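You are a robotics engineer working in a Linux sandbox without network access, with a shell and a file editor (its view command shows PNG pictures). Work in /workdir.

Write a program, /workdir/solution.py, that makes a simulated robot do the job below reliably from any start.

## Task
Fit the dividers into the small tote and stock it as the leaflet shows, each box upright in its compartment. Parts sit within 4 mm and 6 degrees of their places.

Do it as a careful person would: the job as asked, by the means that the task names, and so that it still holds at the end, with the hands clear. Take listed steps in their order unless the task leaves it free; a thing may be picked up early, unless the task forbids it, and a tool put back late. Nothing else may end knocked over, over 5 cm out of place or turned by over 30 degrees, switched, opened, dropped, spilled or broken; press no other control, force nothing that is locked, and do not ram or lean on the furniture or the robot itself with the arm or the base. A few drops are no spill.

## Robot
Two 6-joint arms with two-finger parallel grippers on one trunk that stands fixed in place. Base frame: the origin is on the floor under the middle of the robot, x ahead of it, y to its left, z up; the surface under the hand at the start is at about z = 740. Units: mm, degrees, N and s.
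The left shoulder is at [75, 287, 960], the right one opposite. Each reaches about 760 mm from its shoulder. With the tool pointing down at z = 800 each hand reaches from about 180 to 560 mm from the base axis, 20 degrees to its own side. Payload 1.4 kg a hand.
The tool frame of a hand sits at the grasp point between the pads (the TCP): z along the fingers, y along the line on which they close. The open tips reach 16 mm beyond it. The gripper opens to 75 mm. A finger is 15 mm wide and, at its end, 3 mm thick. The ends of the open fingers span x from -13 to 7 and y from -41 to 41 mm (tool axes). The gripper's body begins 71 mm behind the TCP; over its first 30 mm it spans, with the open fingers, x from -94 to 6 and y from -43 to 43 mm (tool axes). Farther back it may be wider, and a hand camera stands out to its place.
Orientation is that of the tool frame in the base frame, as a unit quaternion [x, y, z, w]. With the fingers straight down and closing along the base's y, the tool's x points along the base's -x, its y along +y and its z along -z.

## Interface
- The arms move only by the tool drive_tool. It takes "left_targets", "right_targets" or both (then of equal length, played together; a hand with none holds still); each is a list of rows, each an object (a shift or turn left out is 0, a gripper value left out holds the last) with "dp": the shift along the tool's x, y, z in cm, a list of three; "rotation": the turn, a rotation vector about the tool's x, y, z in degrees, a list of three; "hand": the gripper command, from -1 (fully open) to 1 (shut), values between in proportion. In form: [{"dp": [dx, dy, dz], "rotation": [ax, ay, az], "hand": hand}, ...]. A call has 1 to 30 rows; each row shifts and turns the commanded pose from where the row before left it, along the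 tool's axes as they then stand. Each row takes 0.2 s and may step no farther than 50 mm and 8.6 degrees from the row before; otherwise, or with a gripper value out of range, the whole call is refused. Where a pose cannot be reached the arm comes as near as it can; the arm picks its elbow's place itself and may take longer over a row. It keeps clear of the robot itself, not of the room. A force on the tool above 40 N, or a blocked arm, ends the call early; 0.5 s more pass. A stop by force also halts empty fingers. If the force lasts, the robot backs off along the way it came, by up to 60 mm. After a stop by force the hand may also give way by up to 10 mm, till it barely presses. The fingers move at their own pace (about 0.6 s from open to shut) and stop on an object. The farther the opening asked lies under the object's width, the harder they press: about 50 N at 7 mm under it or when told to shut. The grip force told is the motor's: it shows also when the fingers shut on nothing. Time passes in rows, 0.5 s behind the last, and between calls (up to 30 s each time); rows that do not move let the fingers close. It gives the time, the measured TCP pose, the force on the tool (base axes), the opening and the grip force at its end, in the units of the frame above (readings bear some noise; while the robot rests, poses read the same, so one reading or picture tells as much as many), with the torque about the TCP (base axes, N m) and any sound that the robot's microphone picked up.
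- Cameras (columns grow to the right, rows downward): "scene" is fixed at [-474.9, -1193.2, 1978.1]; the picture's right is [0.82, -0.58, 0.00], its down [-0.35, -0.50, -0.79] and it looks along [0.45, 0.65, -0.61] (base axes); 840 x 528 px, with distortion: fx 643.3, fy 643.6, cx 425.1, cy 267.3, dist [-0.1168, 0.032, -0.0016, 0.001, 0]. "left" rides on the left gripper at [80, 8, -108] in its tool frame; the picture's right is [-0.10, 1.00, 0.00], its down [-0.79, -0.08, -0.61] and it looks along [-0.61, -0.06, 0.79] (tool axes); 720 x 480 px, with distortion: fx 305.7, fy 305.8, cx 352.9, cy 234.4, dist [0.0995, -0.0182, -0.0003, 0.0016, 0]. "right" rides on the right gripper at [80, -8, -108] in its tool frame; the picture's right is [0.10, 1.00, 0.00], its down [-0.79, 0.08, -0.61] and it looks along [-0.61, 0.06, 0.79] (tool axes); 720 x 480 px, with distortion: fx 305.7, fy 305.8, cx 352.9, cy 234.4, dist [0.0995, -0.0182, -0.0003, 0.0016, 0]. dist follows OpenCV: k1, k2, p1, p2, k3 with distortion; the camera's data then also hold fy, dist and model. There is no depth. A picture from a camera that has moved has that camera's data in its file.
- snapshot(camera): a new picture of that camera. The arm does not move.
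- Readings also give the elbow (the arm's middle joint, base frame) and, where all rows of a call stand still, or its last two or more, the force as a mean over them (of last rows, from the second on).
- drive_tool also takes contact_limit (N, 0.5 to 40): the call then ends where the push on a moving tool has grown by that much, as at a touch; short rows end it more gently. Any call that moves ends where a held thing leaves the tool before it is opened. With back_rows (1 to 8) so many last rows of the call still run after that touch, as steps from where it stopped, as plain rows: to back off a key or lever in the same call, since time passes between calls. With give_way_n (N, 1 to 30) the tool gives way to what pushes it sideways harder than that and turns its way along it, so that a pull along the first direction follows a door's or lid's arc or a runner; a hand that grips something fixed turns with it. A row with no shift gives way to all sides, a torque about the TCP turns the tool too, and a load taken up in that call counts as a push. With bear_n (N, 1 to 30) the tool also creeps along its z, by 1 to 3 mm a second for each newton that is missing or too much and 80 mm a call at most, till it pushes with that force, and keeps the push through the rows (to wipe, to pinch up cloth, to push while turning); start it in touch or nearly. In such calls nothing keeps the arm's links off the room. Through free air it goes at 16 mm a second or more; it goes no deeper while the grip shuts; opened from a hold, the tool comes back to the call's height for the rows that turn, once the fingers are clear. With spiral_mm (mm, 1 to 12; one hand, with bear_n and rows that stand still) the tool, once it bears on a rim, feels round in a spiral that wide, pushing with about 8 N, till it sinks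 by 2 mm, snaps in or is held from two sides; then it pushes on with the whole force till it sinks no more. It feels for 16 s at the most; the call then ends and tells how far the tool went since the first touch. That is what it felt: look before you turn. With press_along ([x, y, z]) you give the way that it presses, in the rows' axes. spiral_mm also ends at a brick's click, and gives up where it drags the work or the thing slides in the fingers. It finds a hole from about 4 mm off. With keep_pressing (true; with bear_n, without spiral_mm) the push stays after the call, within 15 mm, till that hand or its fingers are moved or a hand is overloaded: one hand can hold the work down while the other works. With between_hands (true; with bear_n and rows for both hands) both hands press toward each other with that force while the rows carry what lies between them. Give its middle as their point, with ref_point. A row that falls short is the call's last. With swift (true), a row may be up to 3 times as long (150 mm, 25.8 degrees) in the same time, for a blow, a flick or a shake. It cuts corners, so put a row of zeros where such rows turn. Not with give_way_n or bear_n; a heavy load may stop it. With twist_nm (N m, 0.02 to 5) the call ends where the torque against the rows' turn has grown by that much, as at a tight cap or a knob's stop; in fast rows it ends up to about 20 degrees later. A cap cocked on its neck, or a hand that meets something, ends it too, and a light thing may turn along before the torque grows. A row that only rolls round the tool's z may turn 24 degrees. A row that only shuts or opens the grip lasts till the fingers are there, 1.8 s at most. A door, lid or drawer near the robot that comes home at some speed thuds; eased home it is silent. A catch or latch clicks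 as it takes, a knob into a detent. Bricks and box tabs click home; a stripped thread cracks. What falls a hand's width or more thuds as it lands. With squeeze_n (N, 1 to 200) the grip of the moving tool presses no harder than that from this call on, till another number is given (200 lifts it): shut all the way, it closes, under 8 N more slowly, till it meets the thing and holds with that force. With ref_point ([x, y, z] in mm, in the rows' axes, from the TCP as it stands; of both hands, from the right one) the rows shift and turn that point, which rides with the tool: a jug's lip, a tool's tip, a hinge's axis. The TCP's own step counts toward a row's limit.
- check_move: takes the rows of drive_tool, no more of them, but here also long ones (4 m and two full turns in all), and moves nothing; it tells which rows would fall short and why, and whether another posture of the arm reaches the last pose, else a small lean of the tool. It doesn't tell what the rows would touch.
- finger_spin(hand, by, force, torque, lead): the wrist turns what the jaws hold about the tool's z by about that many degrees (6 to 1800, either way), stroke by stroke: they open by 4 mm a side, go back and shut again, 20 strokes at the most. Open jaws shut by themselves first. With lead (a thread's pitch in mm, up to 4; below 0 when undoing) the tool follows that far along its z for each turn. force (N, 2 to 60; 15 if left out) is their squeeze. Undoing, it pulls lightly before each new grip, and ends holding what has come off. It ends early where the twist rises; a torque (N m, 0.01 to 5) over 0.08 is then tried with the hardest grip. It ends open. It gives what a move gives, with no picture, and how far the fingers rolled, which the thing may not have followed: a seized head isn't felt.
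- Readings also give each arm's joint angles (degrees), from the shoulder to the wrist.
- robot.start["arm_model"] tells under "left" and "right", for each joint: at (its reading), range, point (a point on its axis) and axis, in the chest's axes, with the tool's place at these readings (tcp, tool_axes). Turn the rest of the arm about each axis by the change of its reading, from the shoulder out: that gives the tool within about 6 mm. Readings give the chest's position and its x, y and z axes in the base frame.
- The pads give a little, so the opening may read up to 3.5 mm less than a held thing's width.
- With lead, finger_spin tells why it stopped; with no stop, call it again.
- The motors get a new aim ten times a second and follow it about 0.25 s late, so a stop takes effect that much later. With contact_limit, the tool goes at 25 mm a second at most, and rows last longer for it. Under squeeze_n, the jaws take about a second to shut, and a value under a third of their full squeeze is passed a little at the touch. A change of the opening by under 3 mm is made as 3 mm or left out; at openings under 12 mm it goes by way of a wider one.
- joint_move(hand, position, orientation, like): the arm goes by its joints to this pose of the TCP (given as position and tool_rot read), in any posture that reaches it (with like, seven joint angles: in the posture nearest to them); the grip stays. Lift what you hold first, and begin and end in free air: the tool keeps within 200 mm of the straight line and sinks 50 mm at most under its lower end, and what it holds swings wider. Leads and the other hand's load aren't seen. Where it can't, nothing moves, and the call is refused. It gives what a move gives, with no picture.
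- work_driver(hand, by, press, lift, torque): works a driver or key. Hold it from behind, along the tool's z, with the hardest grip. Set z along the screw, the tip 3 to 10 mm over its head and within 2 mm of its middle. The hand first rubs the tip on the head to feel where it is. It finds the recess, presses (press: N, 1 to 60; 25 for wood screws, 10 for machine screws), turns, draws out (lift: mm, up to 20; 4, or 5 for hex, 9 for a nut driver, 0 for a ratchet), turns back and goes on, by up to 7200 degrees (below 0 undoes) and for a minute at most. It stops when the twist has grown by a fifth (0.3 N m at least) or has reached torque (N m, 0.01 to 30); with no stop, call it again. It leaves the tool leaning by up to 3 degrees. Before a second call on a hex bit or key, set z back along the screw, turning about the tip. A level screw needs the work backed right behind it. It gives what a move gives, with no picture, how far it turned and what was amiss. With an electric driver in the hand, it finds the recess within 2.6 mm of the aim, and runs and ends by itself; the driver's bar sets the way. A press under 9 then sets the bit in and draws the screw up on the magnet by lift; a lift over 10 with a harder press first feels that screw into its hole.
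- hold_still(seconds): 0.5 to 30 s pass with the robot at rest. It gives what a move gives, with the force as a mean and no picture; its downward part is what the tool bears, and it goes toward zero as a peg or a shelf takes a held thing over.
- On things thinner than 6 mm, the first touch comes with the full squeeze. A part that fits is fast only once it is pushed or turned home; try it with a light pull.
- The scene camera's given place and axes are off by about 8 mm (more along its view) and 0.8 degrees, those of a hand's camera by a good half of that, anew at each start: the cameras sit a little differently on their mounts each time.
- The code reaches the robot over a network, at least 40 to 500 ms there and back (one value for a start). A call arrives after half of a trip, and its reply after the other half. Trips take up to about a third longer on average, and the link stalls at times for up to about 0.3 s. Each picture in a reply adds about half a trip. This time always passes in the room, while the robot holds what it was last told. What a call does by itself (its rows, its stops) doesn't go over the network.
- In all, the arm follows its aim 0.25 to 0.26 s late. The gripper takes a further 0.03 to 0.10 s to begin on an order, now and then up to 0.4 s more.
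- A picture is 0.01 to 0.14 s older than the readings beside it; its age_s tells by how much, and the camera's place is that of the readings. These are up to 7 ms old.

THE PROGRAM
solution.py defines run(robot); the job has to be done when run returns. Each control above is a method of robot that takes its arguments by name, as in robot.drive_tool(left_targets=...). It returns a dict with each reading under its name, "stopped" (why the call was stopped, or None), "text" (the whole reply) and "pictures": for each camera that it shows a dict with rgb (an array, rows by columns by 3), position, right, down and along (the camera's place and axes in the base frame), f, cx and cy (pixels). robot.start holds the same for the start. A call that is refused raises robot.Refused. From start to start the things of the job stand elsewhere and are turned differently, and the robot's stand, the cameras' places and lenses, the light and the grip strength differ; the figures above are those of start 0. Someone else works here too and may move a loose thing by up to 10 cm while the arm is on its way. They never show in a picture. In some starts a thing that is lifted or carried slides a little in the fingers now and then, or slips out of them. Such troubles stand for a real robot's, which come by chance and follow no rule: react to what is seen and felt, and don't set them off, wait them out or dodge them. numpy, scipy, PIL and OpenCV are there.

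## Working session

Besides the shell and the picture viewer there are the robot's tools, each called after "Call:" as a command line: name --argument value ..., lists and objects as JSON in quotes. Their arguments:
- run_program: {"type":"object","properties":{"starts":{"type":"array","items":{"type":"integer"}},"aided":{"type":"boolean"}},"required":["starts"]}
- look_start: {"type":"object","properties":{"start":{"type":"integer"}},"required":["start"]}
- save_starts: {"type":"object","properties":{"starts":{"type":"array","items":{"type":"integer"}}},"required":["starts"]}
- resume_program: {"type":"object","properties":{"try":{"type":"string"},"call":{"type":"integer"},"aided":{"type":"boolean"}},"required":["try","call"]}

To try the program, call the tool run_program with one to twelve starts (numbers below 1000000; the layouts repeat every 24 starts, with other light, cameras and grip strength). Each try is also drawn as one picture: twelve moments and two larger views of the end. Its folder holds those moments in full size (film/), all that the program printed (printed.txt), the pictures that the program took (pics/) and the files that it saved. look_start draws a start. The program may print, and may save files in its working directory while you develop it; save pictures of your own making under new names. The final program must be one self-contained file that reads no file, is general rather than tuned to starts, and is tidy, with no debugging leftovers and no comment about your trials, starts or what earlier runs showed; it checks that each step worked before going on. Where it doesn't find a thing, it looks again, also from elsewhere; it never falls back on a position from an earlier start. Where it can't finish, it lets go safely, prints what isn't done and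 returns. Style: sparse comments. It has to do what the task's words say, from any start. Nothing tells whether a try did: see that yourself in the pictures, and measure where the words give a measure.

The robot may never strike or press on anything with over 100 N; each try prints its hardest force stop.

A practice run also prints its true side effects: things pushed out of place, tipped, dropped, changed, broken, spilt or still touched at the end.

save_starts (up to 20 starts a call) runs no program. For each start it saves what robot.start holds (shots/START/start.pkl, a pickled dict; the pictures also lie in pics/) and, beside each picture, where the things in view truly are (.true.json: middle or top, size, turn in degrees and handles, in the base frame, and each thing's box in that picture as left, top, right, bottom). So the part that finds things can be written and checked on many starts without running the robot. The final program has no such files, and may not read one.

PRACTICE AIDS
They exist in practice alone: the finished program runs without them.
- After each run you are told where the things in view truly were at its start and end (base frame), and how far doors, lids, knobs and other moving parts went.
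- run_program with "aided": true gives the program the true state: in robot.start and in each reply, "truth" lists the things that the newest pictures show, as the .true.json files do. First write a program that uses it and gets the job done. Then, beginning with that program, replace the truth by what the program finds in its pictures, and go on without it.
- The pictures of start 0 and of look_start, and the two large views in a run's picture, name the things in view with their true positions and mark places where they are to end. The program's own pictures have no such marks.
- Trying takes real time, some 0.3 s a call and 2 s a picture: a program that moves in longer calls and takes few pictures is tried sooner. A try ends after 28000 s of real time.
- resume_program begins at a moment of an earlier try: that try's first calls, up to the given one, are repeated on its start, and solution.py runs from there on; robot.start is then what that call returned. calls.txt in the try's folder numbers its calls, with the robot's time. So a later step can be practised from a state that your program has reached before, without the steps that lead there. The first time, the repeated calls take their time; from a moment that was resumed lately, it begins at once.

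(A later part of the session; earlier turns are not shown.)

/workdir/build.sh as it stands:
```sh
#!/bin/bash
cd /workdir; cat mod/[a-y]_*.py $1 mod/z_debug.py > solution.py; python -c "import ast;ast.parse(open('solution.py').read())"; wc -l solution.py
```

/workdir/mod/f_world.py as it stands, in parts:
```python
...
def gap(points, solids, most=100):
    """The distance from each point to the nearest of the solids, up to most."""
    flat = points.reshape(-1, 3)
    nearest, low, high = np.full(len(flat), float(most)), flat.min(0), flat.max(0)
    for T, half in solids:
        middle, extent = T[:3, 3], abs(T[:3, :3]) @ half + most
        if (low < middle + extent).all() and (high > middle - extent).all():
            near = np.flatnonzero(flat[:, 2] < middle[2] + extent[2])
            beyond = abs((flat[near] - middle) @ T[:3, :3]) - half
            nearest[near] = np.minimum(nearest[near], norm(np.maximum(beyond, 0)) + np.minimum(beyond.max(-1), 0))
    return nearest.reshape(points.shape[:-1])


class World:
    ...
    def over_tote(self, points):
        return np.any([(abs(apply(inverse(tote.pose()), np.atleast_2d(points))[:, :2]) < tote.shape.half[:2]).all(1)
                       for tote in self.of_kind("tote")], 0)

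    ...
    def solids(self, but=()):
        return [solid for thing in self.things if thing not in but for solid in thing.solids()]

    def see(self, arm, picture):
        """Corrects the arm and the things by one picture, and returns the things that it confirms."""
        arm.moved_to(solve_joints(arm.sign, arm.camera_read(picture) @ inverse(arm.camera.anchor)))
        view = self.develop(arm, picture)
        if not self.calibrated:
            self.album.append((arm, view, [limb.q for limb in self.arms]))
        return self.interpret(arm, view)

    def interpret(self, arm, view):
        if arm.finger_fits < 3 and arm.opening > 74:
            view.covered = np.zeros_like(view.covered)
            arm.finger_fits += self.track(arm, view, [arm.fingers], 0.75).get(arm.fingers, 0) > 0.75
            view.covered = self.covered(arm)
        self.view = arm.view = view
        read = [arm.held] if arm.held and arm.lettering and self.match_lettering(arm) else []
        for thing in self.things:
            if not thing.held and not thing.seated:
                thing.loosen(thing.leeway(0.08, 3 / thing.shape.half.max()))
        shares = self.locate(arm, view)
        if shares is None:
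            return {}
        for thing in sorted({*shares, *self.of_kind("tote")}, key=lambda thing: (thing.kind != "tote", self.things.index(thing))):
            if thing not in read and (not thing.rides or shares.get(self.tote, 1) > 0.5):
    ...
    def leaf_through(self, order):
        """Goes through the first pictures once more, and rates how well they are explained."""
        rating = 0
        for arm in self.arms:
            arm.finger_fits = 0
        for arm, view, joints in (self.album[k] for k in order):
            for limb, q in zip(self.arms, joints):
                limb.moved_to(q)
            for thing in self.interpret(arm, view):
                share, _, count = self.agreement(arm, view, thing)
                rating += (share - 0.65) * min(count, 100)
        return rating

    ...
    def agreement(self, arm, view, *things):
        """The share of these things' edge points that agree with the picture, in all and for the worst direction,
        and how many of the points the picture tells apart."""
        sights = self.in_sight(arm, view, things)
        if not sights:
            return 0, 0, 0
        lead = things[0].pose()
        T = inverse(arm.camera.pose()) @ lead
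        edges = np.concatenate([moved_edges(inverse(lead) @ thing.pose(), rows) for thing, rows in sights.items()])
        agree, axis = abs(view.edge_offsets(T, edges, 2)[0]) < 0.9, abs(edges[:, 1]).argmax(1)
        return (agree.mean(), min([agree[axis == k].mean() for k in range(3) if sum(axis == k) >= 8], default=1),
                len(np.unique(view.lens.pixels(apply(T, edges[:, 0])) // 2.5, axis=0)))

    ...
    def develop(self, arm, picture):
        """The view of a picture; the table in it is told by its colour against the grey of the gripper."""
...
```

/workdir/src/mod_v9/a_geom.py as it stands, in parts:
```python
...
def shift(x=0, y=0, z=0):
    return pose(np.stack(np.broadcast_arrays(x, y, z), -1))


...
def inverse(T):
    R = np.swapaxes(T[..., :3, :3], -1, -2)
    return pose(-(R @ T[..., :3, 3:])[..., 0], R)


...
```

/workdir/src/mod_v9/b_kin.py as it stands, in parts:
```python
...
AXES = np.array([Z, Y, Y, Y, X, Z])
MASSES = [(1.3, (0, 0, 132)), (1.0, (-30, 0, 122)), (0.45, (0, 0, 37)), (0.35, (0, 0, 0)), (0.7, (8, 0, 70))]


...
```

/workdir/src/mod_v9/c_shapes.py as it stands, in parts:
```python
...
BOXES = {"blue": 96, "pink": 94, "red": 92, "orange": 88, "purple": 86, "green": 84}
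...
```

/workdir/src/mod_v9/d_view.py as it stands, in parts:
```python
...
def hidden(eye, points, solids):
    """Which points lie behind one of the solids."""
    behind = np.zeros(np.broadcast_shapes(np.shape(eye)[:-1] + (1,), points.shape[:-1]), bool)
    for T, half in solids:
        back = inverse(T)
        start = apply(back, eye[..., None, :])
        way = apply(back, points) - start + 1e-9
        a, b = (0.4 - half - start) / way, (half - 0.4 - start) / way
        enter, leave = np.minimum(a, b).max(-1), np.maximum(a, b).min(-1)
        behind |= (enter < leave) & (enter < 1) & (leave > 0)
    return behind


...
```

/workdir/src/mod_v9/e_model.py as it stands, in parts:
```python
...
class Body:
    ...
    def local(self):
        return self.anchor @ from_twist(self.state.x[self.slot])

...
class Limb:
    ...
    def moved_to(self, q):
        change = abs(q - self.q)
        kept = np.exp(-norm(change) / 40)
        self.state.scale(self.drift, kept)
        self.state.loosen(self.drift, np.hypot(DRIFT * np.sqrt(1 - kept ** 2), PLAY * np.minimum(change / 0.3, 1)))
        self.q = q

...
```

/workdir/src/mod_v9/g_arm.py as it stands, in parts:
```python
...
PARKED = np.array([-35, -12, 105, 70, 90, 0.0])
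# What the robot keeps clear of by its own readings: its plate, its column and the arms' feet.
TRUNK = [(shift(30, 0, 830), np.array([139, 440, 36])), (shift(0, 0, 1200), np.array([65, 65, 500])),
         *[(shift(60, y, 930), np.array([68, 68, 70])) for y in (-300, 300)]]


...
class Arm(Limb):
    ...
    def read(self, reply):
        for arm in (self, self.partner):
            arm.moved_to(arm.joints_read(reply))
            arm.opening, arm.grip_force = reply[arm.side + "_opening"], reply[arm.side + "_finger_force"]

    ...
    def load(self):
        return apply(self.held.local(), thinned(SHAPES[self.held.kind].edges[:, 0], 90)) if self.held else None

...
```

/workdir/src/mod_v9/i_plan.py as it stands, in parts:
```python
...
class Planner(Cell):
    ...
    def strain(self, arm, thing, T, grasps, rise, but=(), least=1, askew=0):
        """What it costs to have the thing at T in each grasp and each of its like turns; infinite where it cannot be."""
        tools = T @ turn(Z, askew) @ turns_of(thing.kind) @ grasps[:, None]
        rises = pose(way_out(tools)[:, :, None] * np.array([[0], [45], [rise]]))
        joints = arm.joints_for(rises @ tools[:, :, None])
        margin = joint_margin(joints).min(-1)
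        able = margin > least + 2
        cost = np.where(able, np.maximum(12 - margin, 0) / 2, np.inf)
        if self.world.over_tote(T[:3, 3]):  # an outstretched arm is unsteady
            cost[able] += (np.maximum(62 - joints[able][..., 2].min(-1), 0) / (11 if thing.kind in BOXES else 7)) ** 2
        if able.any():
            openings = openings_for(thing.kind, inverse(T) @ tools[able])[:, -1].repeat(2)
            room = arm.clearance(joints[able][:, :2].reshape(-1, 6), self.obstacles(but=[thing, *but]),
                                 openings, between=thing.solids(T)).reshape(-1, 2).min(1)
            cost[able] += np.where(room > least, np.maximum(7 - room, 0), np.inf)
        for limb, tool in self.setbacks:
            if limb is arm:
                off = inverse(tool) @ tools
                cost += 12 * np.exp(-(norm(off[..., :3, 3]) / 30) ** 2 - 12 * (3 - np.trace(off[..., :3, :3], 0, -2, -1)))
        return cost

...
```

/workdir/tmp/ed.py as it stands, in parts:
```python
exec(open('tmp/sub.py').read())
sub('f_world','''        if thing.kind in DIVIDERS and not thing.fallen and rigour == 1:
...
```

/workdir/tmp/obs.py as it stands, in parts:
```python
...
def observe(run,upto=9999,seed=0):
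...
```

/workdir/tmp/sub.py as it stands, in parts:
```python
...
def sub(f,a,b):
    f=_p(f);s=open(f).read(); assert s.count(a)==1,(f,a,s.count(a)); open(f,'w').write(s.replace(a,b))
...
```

View /workdir/tmp/m.jpg

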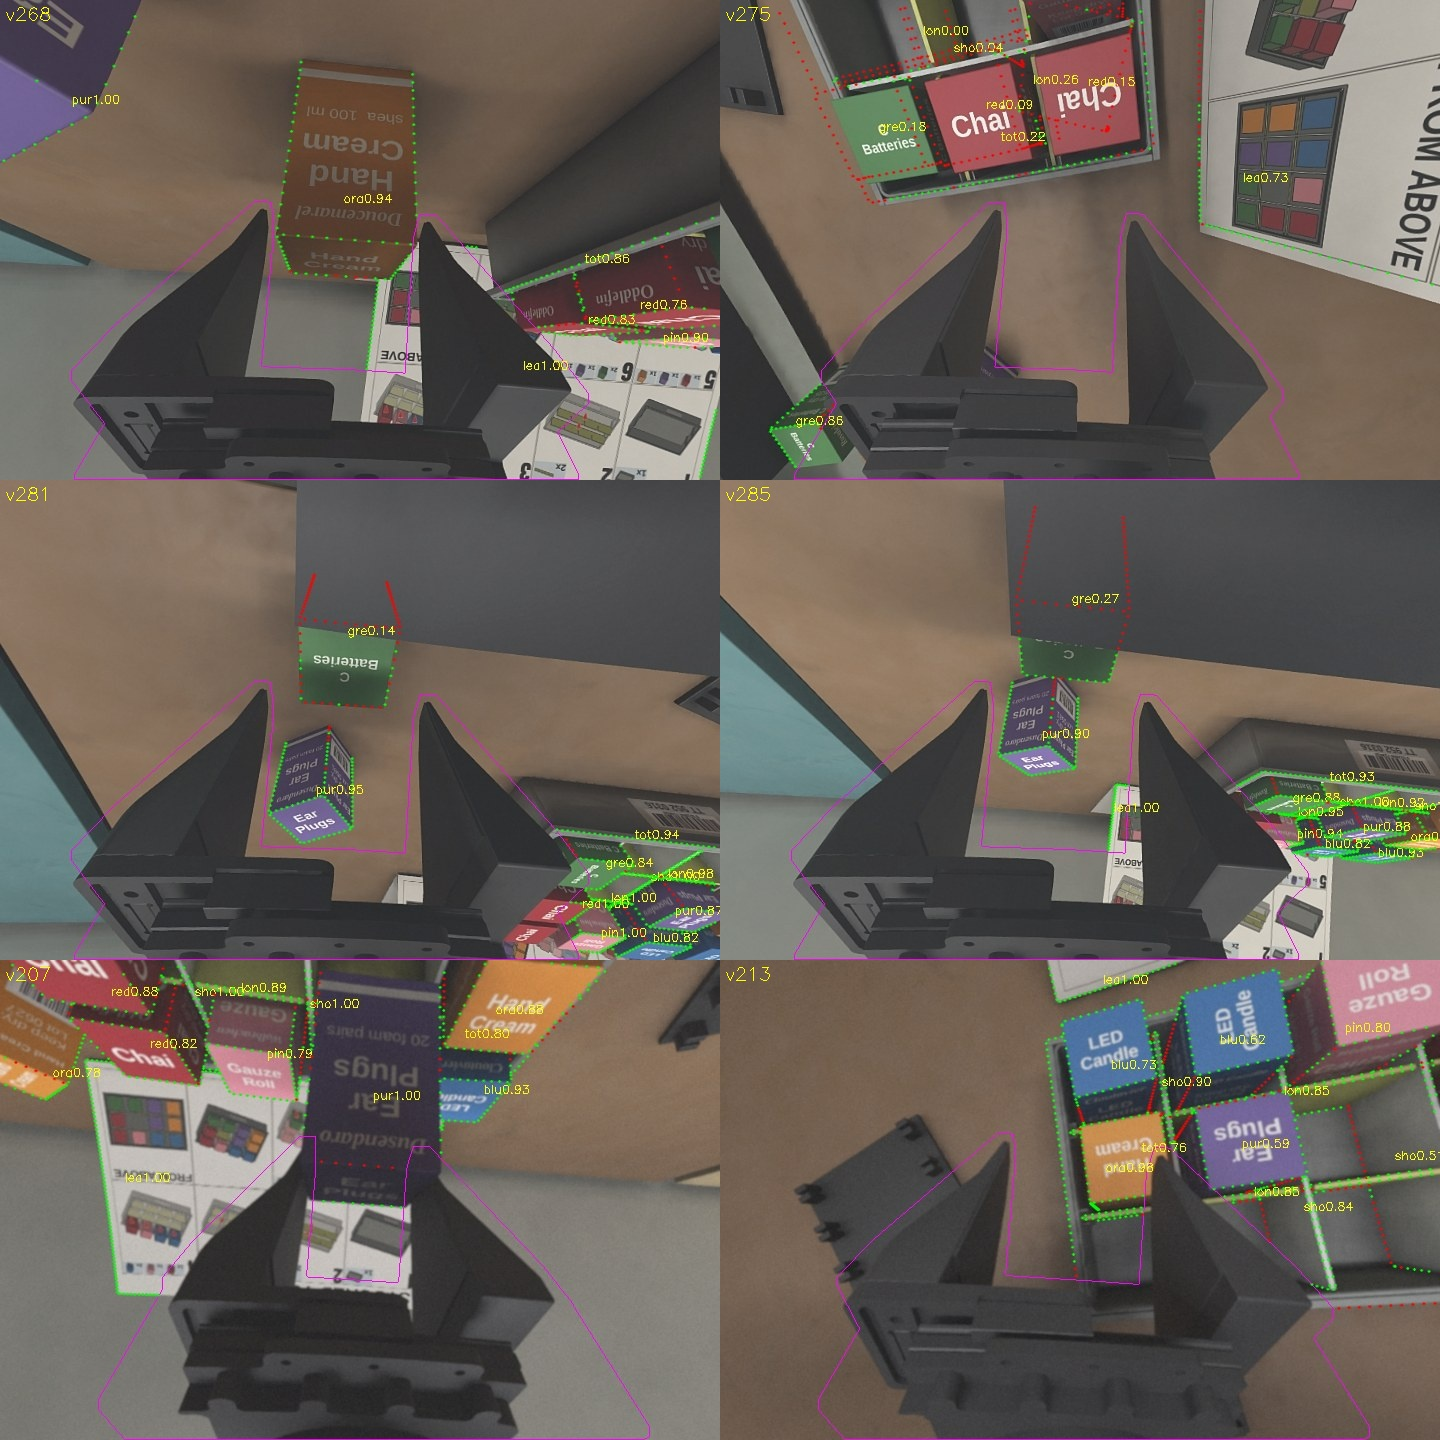

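```bash
cd /workdir && cat > tmp/e1.py <<'EOF'
exec(open('tmp/sub.py').read())
trunk='''# What the robot keeps clear of by its own readings: its plate, its column and the arms' feet.
TRUNK = [(shift(30, 0, 830), np.array([139, 440, 36])), (shift(0, 0, 1200), np.array([65, 65, 500])),
         *[(shift(60, y, 930), np.array([68, 68, 70])) for y in (-300, 300)]]
'''
sub('g_arm',trunk,'')
sub('b_kin','''(0.7, (8, 0, 70))]
''','''(0.7, (8, 0, 70))]
'''+trunk)
sub('d_view','''    """Which points lie behind one of the solids."""''','''    """Which points lie behind one of the solids or the robot's plate."""''')
sub('d_view','''    for T, half in solids:
        back = inverse(T)''','''    for T, half in (*solids, TRUNK[0]):
        back = inverse(T)''')
sub('f_world','''        view = self.develop(arm, picture)
        if not self.calibrated:
            self.album.append((arm, view, [limb.q for limb in self.arms]))
        return self.interpret(arm, view)

    def interpret(self, arm, view):
''','''        if not self.calibrated:
            self.album.append((arm, picture, [limb.q for limb in self.arms]))
        return self.interpret(arm, picture)

    def interpret(self, arm, picture):
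        self.view = arm.view = view = self.develop(arm, picture)
''')
sub('f_world','''        self.view = arm.view = view
        read''','''        read''')
sub('f_world','''        for arm, view, joints in (self.album[k] for k in order):
            for limb, q in zip(self.arms, joints):
                limb.moved_to(q)
            for thing in self.interpret(arm, view):
                share, _, count = self.agreement(arm, view, thing)''','''        for arm, picture, joints in (self.album[k] for k in order):
            for limb, q in zip(self.arms, joints):
                limb.moved_to(q)
            for thing in self.interpret(arm, picture):
                share, _, count = self.agreement(arm, arm.view, thing)''')
sub('f_world','''        return (agree.mean(), min([agree[axis == k].mean() for k in range(3) if sum(axis == k) >= 8], default=1),
''','''        axes = range(2 if things[-1].rides else 3)  # upright edges in the tote lie in the dark
        return (agree.mean(), min([agree[axis == k].mean() for k in axes if sum(axis == k) >= 8], default=1),
''')
sub('i_plan','''        if self.world.over_tote(T[:3, 3]):  # an''','''        cost += 8 * hidden((rises @ tools[:, :, None] @ arm.camera.local())[..., :3, 3], T[None, :3, 3], []).any((-2, -1))
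        if self.world.over_tote(T[:3, 3]):  # an''')
EOF
python tmp/e1.py; cat tmp/sub.py; cat tmp/t5.py | head -50
```

```text
def _p(f): return f if '/' in f else '/workdir/mod/'+f+('' if f.endswith('.py') else '.py')
def sub(f,a,b):
    f=_p(f);s=open(f).read(); assert s.count(a)==1,(f,a,s.count(a)); open(f,'w').write(s.replace(a,b))
def between(f,a,b,new):
    f=_p(f);s=open(f).read(); assert s.count(a)==1,(f,a,s.count(a)); i=s.index(a); j=s.index(b,i); open(f,'w').write(s[:i]+new+s[j:])
exec(open('/workdir/tmp/lib.py').read())
note=lambda *a:None
class R: pass
def setup(s,cls=None):
    r=R();r.start=pickle.load(open(f'/workdir/shots/{s}/start.pkl','rb'));c=(cls or Planner)(r);w=c.world
    th={}
    for f in glob.glob(f'/workdir/shots/{s}/pics/*.true.json'):
        for t in json.load(open(f))['things']: th[(t['name'],tuple(t['centre']))]=t
    for t in th.values():
        k=NAMES[t['name']];y=wrap(t['yaw']-90,180) if k=='tote' else t['yaw']
        w.things.append(Thing(w.state,k,None,pose(t['centre'])@turn(Z,y),0))
    w.things.append(Thing(w.state,'leaflet',None,shift(w.tote.pose()[0,3]+175,w.tote.pose()[1,3],868),0))
    for k,L in(('long',65),('short',65)):
        D=w.of_kind(k);w.stands[k]=(pose(np.r_[np.mean([d.pose()[:2,3] for d in D],0),751],D[0].pose()[:3,:3]),np.array([L,22*len(D)-8,11.]))
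    for a in c.arms: a.q=a.aim=PARKED
    w.close_survey()
    return c
def desc(g):
    z=g[:3,2];p=np.degrees(np.arctan2(z@np.cross(g[:3,1],Z)*-1 if 0 else z[:2]@(-g[:2,0])/max(norm(g[:2,0]),1e-9),-z[2]));sk=wrap(np.degrees(np.arctan2(g[1,1],g[0,1])),90)
    if abs(g[2,1])>.5: return f"E{np.degrees(np.arcsin(abs(z[0]))):.0f}o{abs(g[0,3]):.0f}"
    return f"p{p:.0f}o{norm(g[:2,3]):.0f}"+(f"s{sk:.0f}" if abs(sk)>1 else '')
def execute(c,m,out,slots):
    cost,arm,thing,g,goal,ho=m
    rel=not any(norm(c.place_of(sl)[:3,3]-goal[:3,3])<1 for sl in slots)
    def q3(arm,g):
        G=goal@turns_of(thing.kind)[np.argmin(c.strain(arm,thing,goal,g[None],88)[0])]
        return arm.joints_for(shift(z=np.array([0,45,88]))@G@g)[:,2].min()
    if cost>20 or rel or ho or q3(arm,g)<45: out.append(f"{thing.kind[:3]}:{arm.side[0]}{desc(g)}c{cost:.0f}{'R' if rel else ''}{'L' if goal[2,2]<.5 else ''}"+('' if ho or rel else f"q{q3(arm,g):.0f}"))
    for it in range(3*ho):
        thing.attach(arm,inverse(g),0);arm.held=thing;arm.opening=60 if abs(g[2,1])>.5 else 3;t0=time.time()
        try: q,g=c.plan_handover(arm,goal)
        except Mishap: out.append('NOHAND');arm.held=None;break
        T=arm.pose(q)@thing.local();arm.held=None;arm=arm.partner;s=c.strain(arm,thing,goal,g[None],80,least=-2).min()
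        out.append(f">{arm.side[0]}{desc(g)}c{s:.0f}q{q3(arm,g):.0f}")
        if s<np.inf: break
    thing.attach(None,goal,0);thing.fallen=goal[2,2]<.5
if __name__=='__main__':
  for s in eval(sys.argv[1]):
    c=setup(s);out=[];t0=time.time()
    for step in STEPS:
        kind=step[0][0]
        if kind in DIVIDERS:
            m=c.plan_drag(kind,step)
            if m.arm:
                D=m.goal@inverse(m.thing.pose());P,h=c.world.stands[kind];c.world.stands[kind]=(D@P,h)
                for d in c.world.of_kind(kind): d.anchor=D@d.anchor
                out.append(f"DRAG{kind[0]}:{m.arm.side[0]}{desc(m.grasp)}c{m.cost:.0f}{((D@P)[:2,3]-P[:2,3]).round()}{heading(D):.0f}")
        for it in range(9):
            slots=[sl for sl in step if not c.occupant(sl)]
            if sum(k=='green' for k,_ in slots)==1 and len(slots)==1 or not slots: break
```

```bash
cd /workdir && cat > tmp/o1.py <<'EOF'
exec(open('/workdir/tmp/obs.py').read())
import resource
run,a,b=sys.argv[1],int(sys.argv[2]),int(sys.argv[3])
for o in observe(run,b):
    rev=[k for k in o.w.notes if k[0]=='review' and k[-1] and k[1] in BOXES or k[0] in('locate','forget')]
    if o.n>=a or o.n>20 and rev: print(o.n,o.arm.side[0],' '.join(f'{k.kind[:3]}{v:.2f}' for k,v in o.sh.items()) if o.n>=a else '',*rev,flush=True)
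print(resource.getrusage(0).ru_maxrss//1024)
EOF
(python tmp/o1.py 023_start144 266 287 > tmp/o1.txt 2>&1 &) ; OMP_NUM_THREADS=1 timeout 560 python tmp/t5.py "[0,2,8,12,13,11]" 2>&1 | cut -c1-260; cat tmp/o1.txt | cut -c1-240
```

```text
0 23 DRAGl:rp0o11c3[21.  6.]-21 blu:rp-20o0c9q41
2 16 DRAGs:lp0o2c2[-26.   3.]10 ora:rp30o0c25R blu:rp0o0c12R ora:rp20o0c16R
8 7 lon:lp-30o60c25 >rp51o52cinfqnan >lp-20o95c12q41 pin:rp51o12c25q35 pur:rp20o0c20R gre:rp65o12c23q111
12 9 lon:rp-30o60c25 >lp37o115c13q38 DRAGs:lp0o9c22[-13.  -4.]-18 red:lp0o0c21R sho:rp51o65c20q128
13 9 lon:rp51o52c26 >lp-30o60cinfqnan >rp58o45c15q37 DRAGs:lp20o2c6[-15.  -4.]-16 sho:lp58o5c22q41
11 7 FAIL[('pink', [66.0, -37.0])] [ 782. -327.]
```

```bash
cd /workdir && sed -n 50,70p tmp/t5.py; head -5 tmp/lib.py; python - <<'EOF'
import json,glob
th={}
for f in glob.glob('/workdir/shots/11/pics/*.true.json'):
    for t in json.load(open(f))['things']: th[(t['name'],tuple(t['centre']))]=t
for k,t in th.items(): print(k,t['yaw'])
EOF
grep -h "MOVE\|DRAG" runs/022_start155/log.txt | cut -c1-170; cat tmp/o1.txt | cut -c1-240
```

```text
            if sum(k=='green' for k,_ in slots)==1 and len(slots)==1 or not slots: break
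            m=c.plan(slots)
            if not m.arm:
                out.append('FAIL'+str([(k,l[:2,3].round().tolist()) for k,l in slots]))
                for k,l in slots:
                    f=[t for t in c.loose() if t.kind==k]
                    if f: out.append(str(f[0].pose()[:2,3].round()));f[0].anchor=c.world.tote.pose()@l
                break
            execute(c,m,out,slots)
        else: out.append('LOOP')
    print(s,round(time.time()-t0),*out,flush=True)
import glob,pickle,time,sys,json
exec(''.join(open(f).read() for f in sorted(glob.glob('/workdir/mod/[a-y]_*.py'))))
np.set_printoptions(precision=2,suppress=True,linewidth=220)
NAMES={'small tote':'tote','long divider':'long','short divider':'short','candle bulb box':'blue','gauze box':'pink','loose tea box':'red','hand cream box':'orange','ear plug box':'purple','small battery box':'green'}
def overlay(world,arm,view,ag,sc=1):
('small tote', (515.0, -88.0, 775.0)) -81.0
('long divider', (272.0, -15.0, 776.0)) -89.0
('long divider', (316.0, -14.0, 776.0)) -89.0
('short divider', (440.0, 244.0, 776.0)) -98.0
('short divider', (484.0, 238.0, 776.0)) -98.0
('short divider', (527.0, 232.0, 776.0)) -98.0
('candle bulb box', (569.0, -582.0, 788.0)) -27.0
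('candle bulb box', (596.0, 266.0, 788.0)) 92.0
('gauze box', (782.0, -327.0, 787.0)) -71.0
('loose tea box', (448.0, -302.0, 786.0)) 97.0
('hand cream box', (581.0, -311.0, 784.0)) -40.0
('ear plug box', (362.0, -463.0, 783.0)) 21.0
('loose tea box', (344.0, 242.0, 786.0)) -86.0
('hand cream box', (318.0, -378.0, 784.0)) -121.0
('ear plug box', (559.0, -413.0, 783.0)) 16.0
('small battery box', (737.0, -438.0, 782.0)) 16.0
[ 11] MOVE long left 8.71 [-38.    0.   22.1   0.  129.    0. ] [315.76 -16.58 776.     0.     0.   -90.46] [545.49 -89.76 773.94] False
[ 53] MOVE long right 0.01 [ -3.   0.  23.   0. 180.   0.] [271.36 -16.29 775.98  -0.03   0.09  89.52] [ 483.49 -104.73  774.02] False
[ 83] MOVE short right 11.76 [  5.    0.   22.1   0.  129.    0. ] [445.21 238.76 776.01   0.04   0.01  81.39] [ 516.38 -100.56  774.01] False
[111] MOVE short right 9.3 [ -2.    0.   22.1   0.  129.    0. ] [445.47 238.53 776.     0.04  -0.    81.37] [ 526.98 -173.65  774.07] False
[115] MOVE short right 13.89 [  5.     0.    21.04   0.   122.     0.  ] [488.92 232.06 776.     0.     0.01  81.43] [ 527.1  -173.73  774.07] False
[120] MOVE short left 24.54 [  40.      0.     23.35   -0.   -140.     -0.  ] [488.6  232.06 775.98   0.02   0.01  81.41] [ 527.18 -173.86  774.07] True
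[149] MOVE short left 3.58 [   9.     -0.     23.59 -170.7     0.     57.11] [532.1  225.58 775.94  -0.01  -0.02  81.44] [506.13 -26.78 773.89] False
[173] MOVE pink right 24.66 [  0.     0.    35.56 -83.03  83.03  59.22] [ 775.98 -338.19  786.65   -0.04   -0.09  -73.17] [ 320. -230.  787.] False
[185] MOVE red right 5.53 [  0.     0.    39.99   0.   150.     0.  ] [ 442.28 -307.92  786.01   -0.03   -0.03  -83.36] [ 597.42 -202.75  790.08] False
[197] MOVE blue left 5.12 [  0.     0.    40.96   0.   136.     0.  ] [598.5  254.61 787.75   0.04  -0.13   9.16] [566.5   18.76 791.81] False
[199] MOVE blue left 5.13 [  0.     0.    40.96   0.   136.     0.  ] [601.33 259.46 787.76   0.05  -0.13   1.26] [566.68  18.63 791.81] False
[209] MOVE blue right 3.55 [  0.     0.    41.59   0.   143.     0.  ] [ 556.8  -590.25  787.99   -0.03   -0.    -28.45] [576.72 -55.34 791.9 ] False
[220] MOVE pink right 2.91 [  0.     0.    40.99   0.   150.     0.  ] [ 319.62 -230.27  787.      0.      0.    -41.61] [ 586.61 -129.01  790.99] False
[224] MOVE pink right 2.95 [  0.     0.    40.99   0.   150.     0.  ] [ 366.34 -159.09  787.     -0.      0.01  -38.7 ] [ 586.79 -129.18  790.99] False
[234] MOVE red right 8.19 [  0.     0.    38.96   0.   136.     0.  ] [347.81 239.88 786.1    0.16   0.04  93.46] [ 531.93 -211.83  790.12] False
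[247] MOVE orange right 7.79 [  0.     0.    37.99   0.   150.     0.  ] [ 574.57 -320.03  784.06   -0.15   -0.23  -41.7 ] [501.57   9.2  787.84] False
[267] MOVE purple right 4.74 [  0.     0.    37.15   0.   160.     0.  ] [ 550.37 -421.95  783.01   -0.09   -0.08  -74.66] [511.68 -64.41 786.93] False
[287] MOVE green right 15.84 [  0.     0.    31.78 -87.26  87.26  55.59] [ 728.49 -450.19  781.85   -0.02   -0.15  -75.79] [ 456.69 -146.92  786.06] False
[300] MOVE orange right 6.38 [   0.      0.     38.15 -177.27    0.     31.26] [ 310.42 -382.16  784.13   -0.05    0.1    57.74] [436.24   0.22 787.88] False
[309] MOVE green right 5.41 [  0.     0.    35.   127.28 127.28  -0.  ] [ 438.86 -547.1   782.02   -0.      0.02   14.37] [ 466.7  -220.33  786.15] False
[319] MOVE purple right 3.24 [  0.     0.    36.81 122.05 122.05 -10.68] [ 352.15 -467.82  783.03   -0.03   -0.03   19.85] [446.75 -73.29 786.97] False
```

```bash
cd /workdir && sed 's#/workdir/mod/#/workdir/src/mod_v9/#' tmp/lib.py > tmp/lib9.py && sed 's#tmp/lib.py#tmp/lib9.py#' tmp/t5.py > tmp/t5_9.py && OMP_NUM_THREADS=1 timeout 560 python tmp/t5_9.py "[11]" 2>&1 | cut -c1-260; cat tmp/o1.txt | cut -c1-240; grep -h "leaflet\|FINAL tote" runs/022_start155/log.txt | head -3
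```

```text
11 6 FAIL[('pink', [66.0, -37.0])] [ 782. -327.]
[  3]         new leaflet [703.  29. 868.] 0.99 0.98 132.0 True
[  7]         review leaflet 0.64 0.13 42 1.0 1.0 [-6.  -5.1  0.   0.   0.   0.8] True False
[  7]         review leaflet 0.64 0.13 42 1.0 1.0 [-8.4 -9.5  0.   0.   0.   0.4] True False
```

```bash
cd /workdir && for i in $(seq 50); do pgrep -f tmp/o1.py >/dev/null || break; sleep 10; done; cat tmp/o1.txt | cut -c1-240
```

```text
147 l  ('review', 'green', np.float64(0.61), np.float64(0.55), 55, np.float64(0.79), np.float64(0.73), array([ 2.8,  3.4,  0. ,  0. ,  0. , -5.9]), np.True_, np.True_)
185 r  ('review', 'green', np.float64(0.35), np.float64(0.22), 83, np.float64(0.84), np.float64(0.74), array([-3.3, -2.5,  0. ,  0. ,  0. ,  5.6]), np.True_, np.True_)
264 l  ('review', 'orange', np.float64(0.77), np.float64(0.2), 57, np.float64(0.88), np.float64(0.79), array([0.2, 0.8, 0. , 0. , 0. , 0.8]), np.True_, np.True_)
266 r pin1.00 red0.83 ora0.97 red0.89 tot0.92 lea0.93
267 r pin0.94 red0.79 ora1.00 red0.87 pur1.00 tot0.89 lea0.92
268 r pin0.90 red0.76 ora0.93 red0.83 pur1.00 tot0.86 lea1.00
269 r pin0.98 red0.88 ora1.00 red0.86 lon1.00 blu0.79 tot0.92 gre0.96 lea1.00
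270 r pin0.97 sho1.00 sho0.94 red0.73 ora1.00 red0.91 pur0.88 lon0.95 blu0.96 tot0.85 sho1.00 lon0.63 lea1.00
271 r pin0.98 sho0.97 sho0.92 red0.83 ora1.00 red0.88 pur0.82 lon0.97 blu0.96 tot0.85 sho0.95 lon0.63 lea1.00
272 r pin0.97 sho1.00 sho1.00 red0.87 ora1.00 red0.82 pur0.90 lon0.97 blu1.00 tot0.86 sho1.00 lon0.61 lea1.00
273 r pin1.00 sho1.00 sho1.00 blu1.00 ora1.00 red0.74 pur0.96 lon0.96 tot0.88 sho1.00 ora0.97 lon0.55 lea1.00
274 r pin0.97 sho0.98 sho0.94 red0.86 blu1.00 ora1.00 red0.89 pur0.81 lon0.95 blu0.72 tot0.89 sho0.95 ora1.00 lon0.62 lea1.00
275 r pin0.83 red0.85 red1.00 gre0.94 lon1.00 tot0.87 sho0.99 gre0.98 lon0.81 lea1.00
276 l pin0.93 sho0.45 sho0.78 red0.74 red0.84 pur0.82 lon0.90 pur1.00 blu0.62 tot0.81 sho1.00 gre0.71 lon0.94 lea1.00
277 r pin0.90 red0.84 red0.90 lon0.85 blu0.65 sho0.96 lea1.00 tot0.87
278 r pin0.86 red0.84 red0.86 lon0.90 blu0.65 sho0.98 lea1.00 tot0.87
279 r pin0.87 red0.82 red0.83 lon0.90 blu0.65 sho0.95 lea1.00 tot0.85
280 r pin0.95 sho0.50 red0.87 red0.73 lon0.92 sho0.53 gre0.83 lea1.00 tot0.76 lon1.00
281 r pin1.00 sho1.00 red1.00 pur0.87 gre1.00 lon0.95 pur0.95 blu0.82 gre0.84 tot0.93 lon0.95
282 r pin1.00 sho1.00 red1.00 pur0.89 gre1.00 lon0.95 pur0.97 blu0.82 gre0.84 tot0.94 lon0.97
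283 r pin1.00 sho1.00 red0.95 pur0.83 gre1.00 lon1.00 pur0.96 blu0.82 gre0.87 tot0.93 lon0.97
284 r gre0.96 tot1.00
285 r pin0.94 sho1.00 sho1.00 blu0.93 pur0.88 gre0.95 lon0.95 pur0.90 blu0.80 gre0.88 ora0.97 lea1.00 tot0.93 lon0.94
286 r pin1.00 sho1.00 sho1.00 blu0.98 pur0.86 gre0.95 lon0.95 pur0.89 blu0.84 gre0.88 ora0.97 lea1.00 tot0.94 lon0.94
287 r pin1.00 sho1.00 sho1.00 blu0.96 pur0.90 gre0.95 lon1.00 pur0.92 blu0.82 gre0.88 ora0.94 lea1.00 tot0.94 lon0.94
702
```

```bash
cd /workdir && ./build.sh && rm -rf src/mod_v10 && cp -r mod src/mod_v10 && df -h /workdir | tail -1
```

```text
2384 solution.py
/dev/vda        252G   18G   64G  22% /
```

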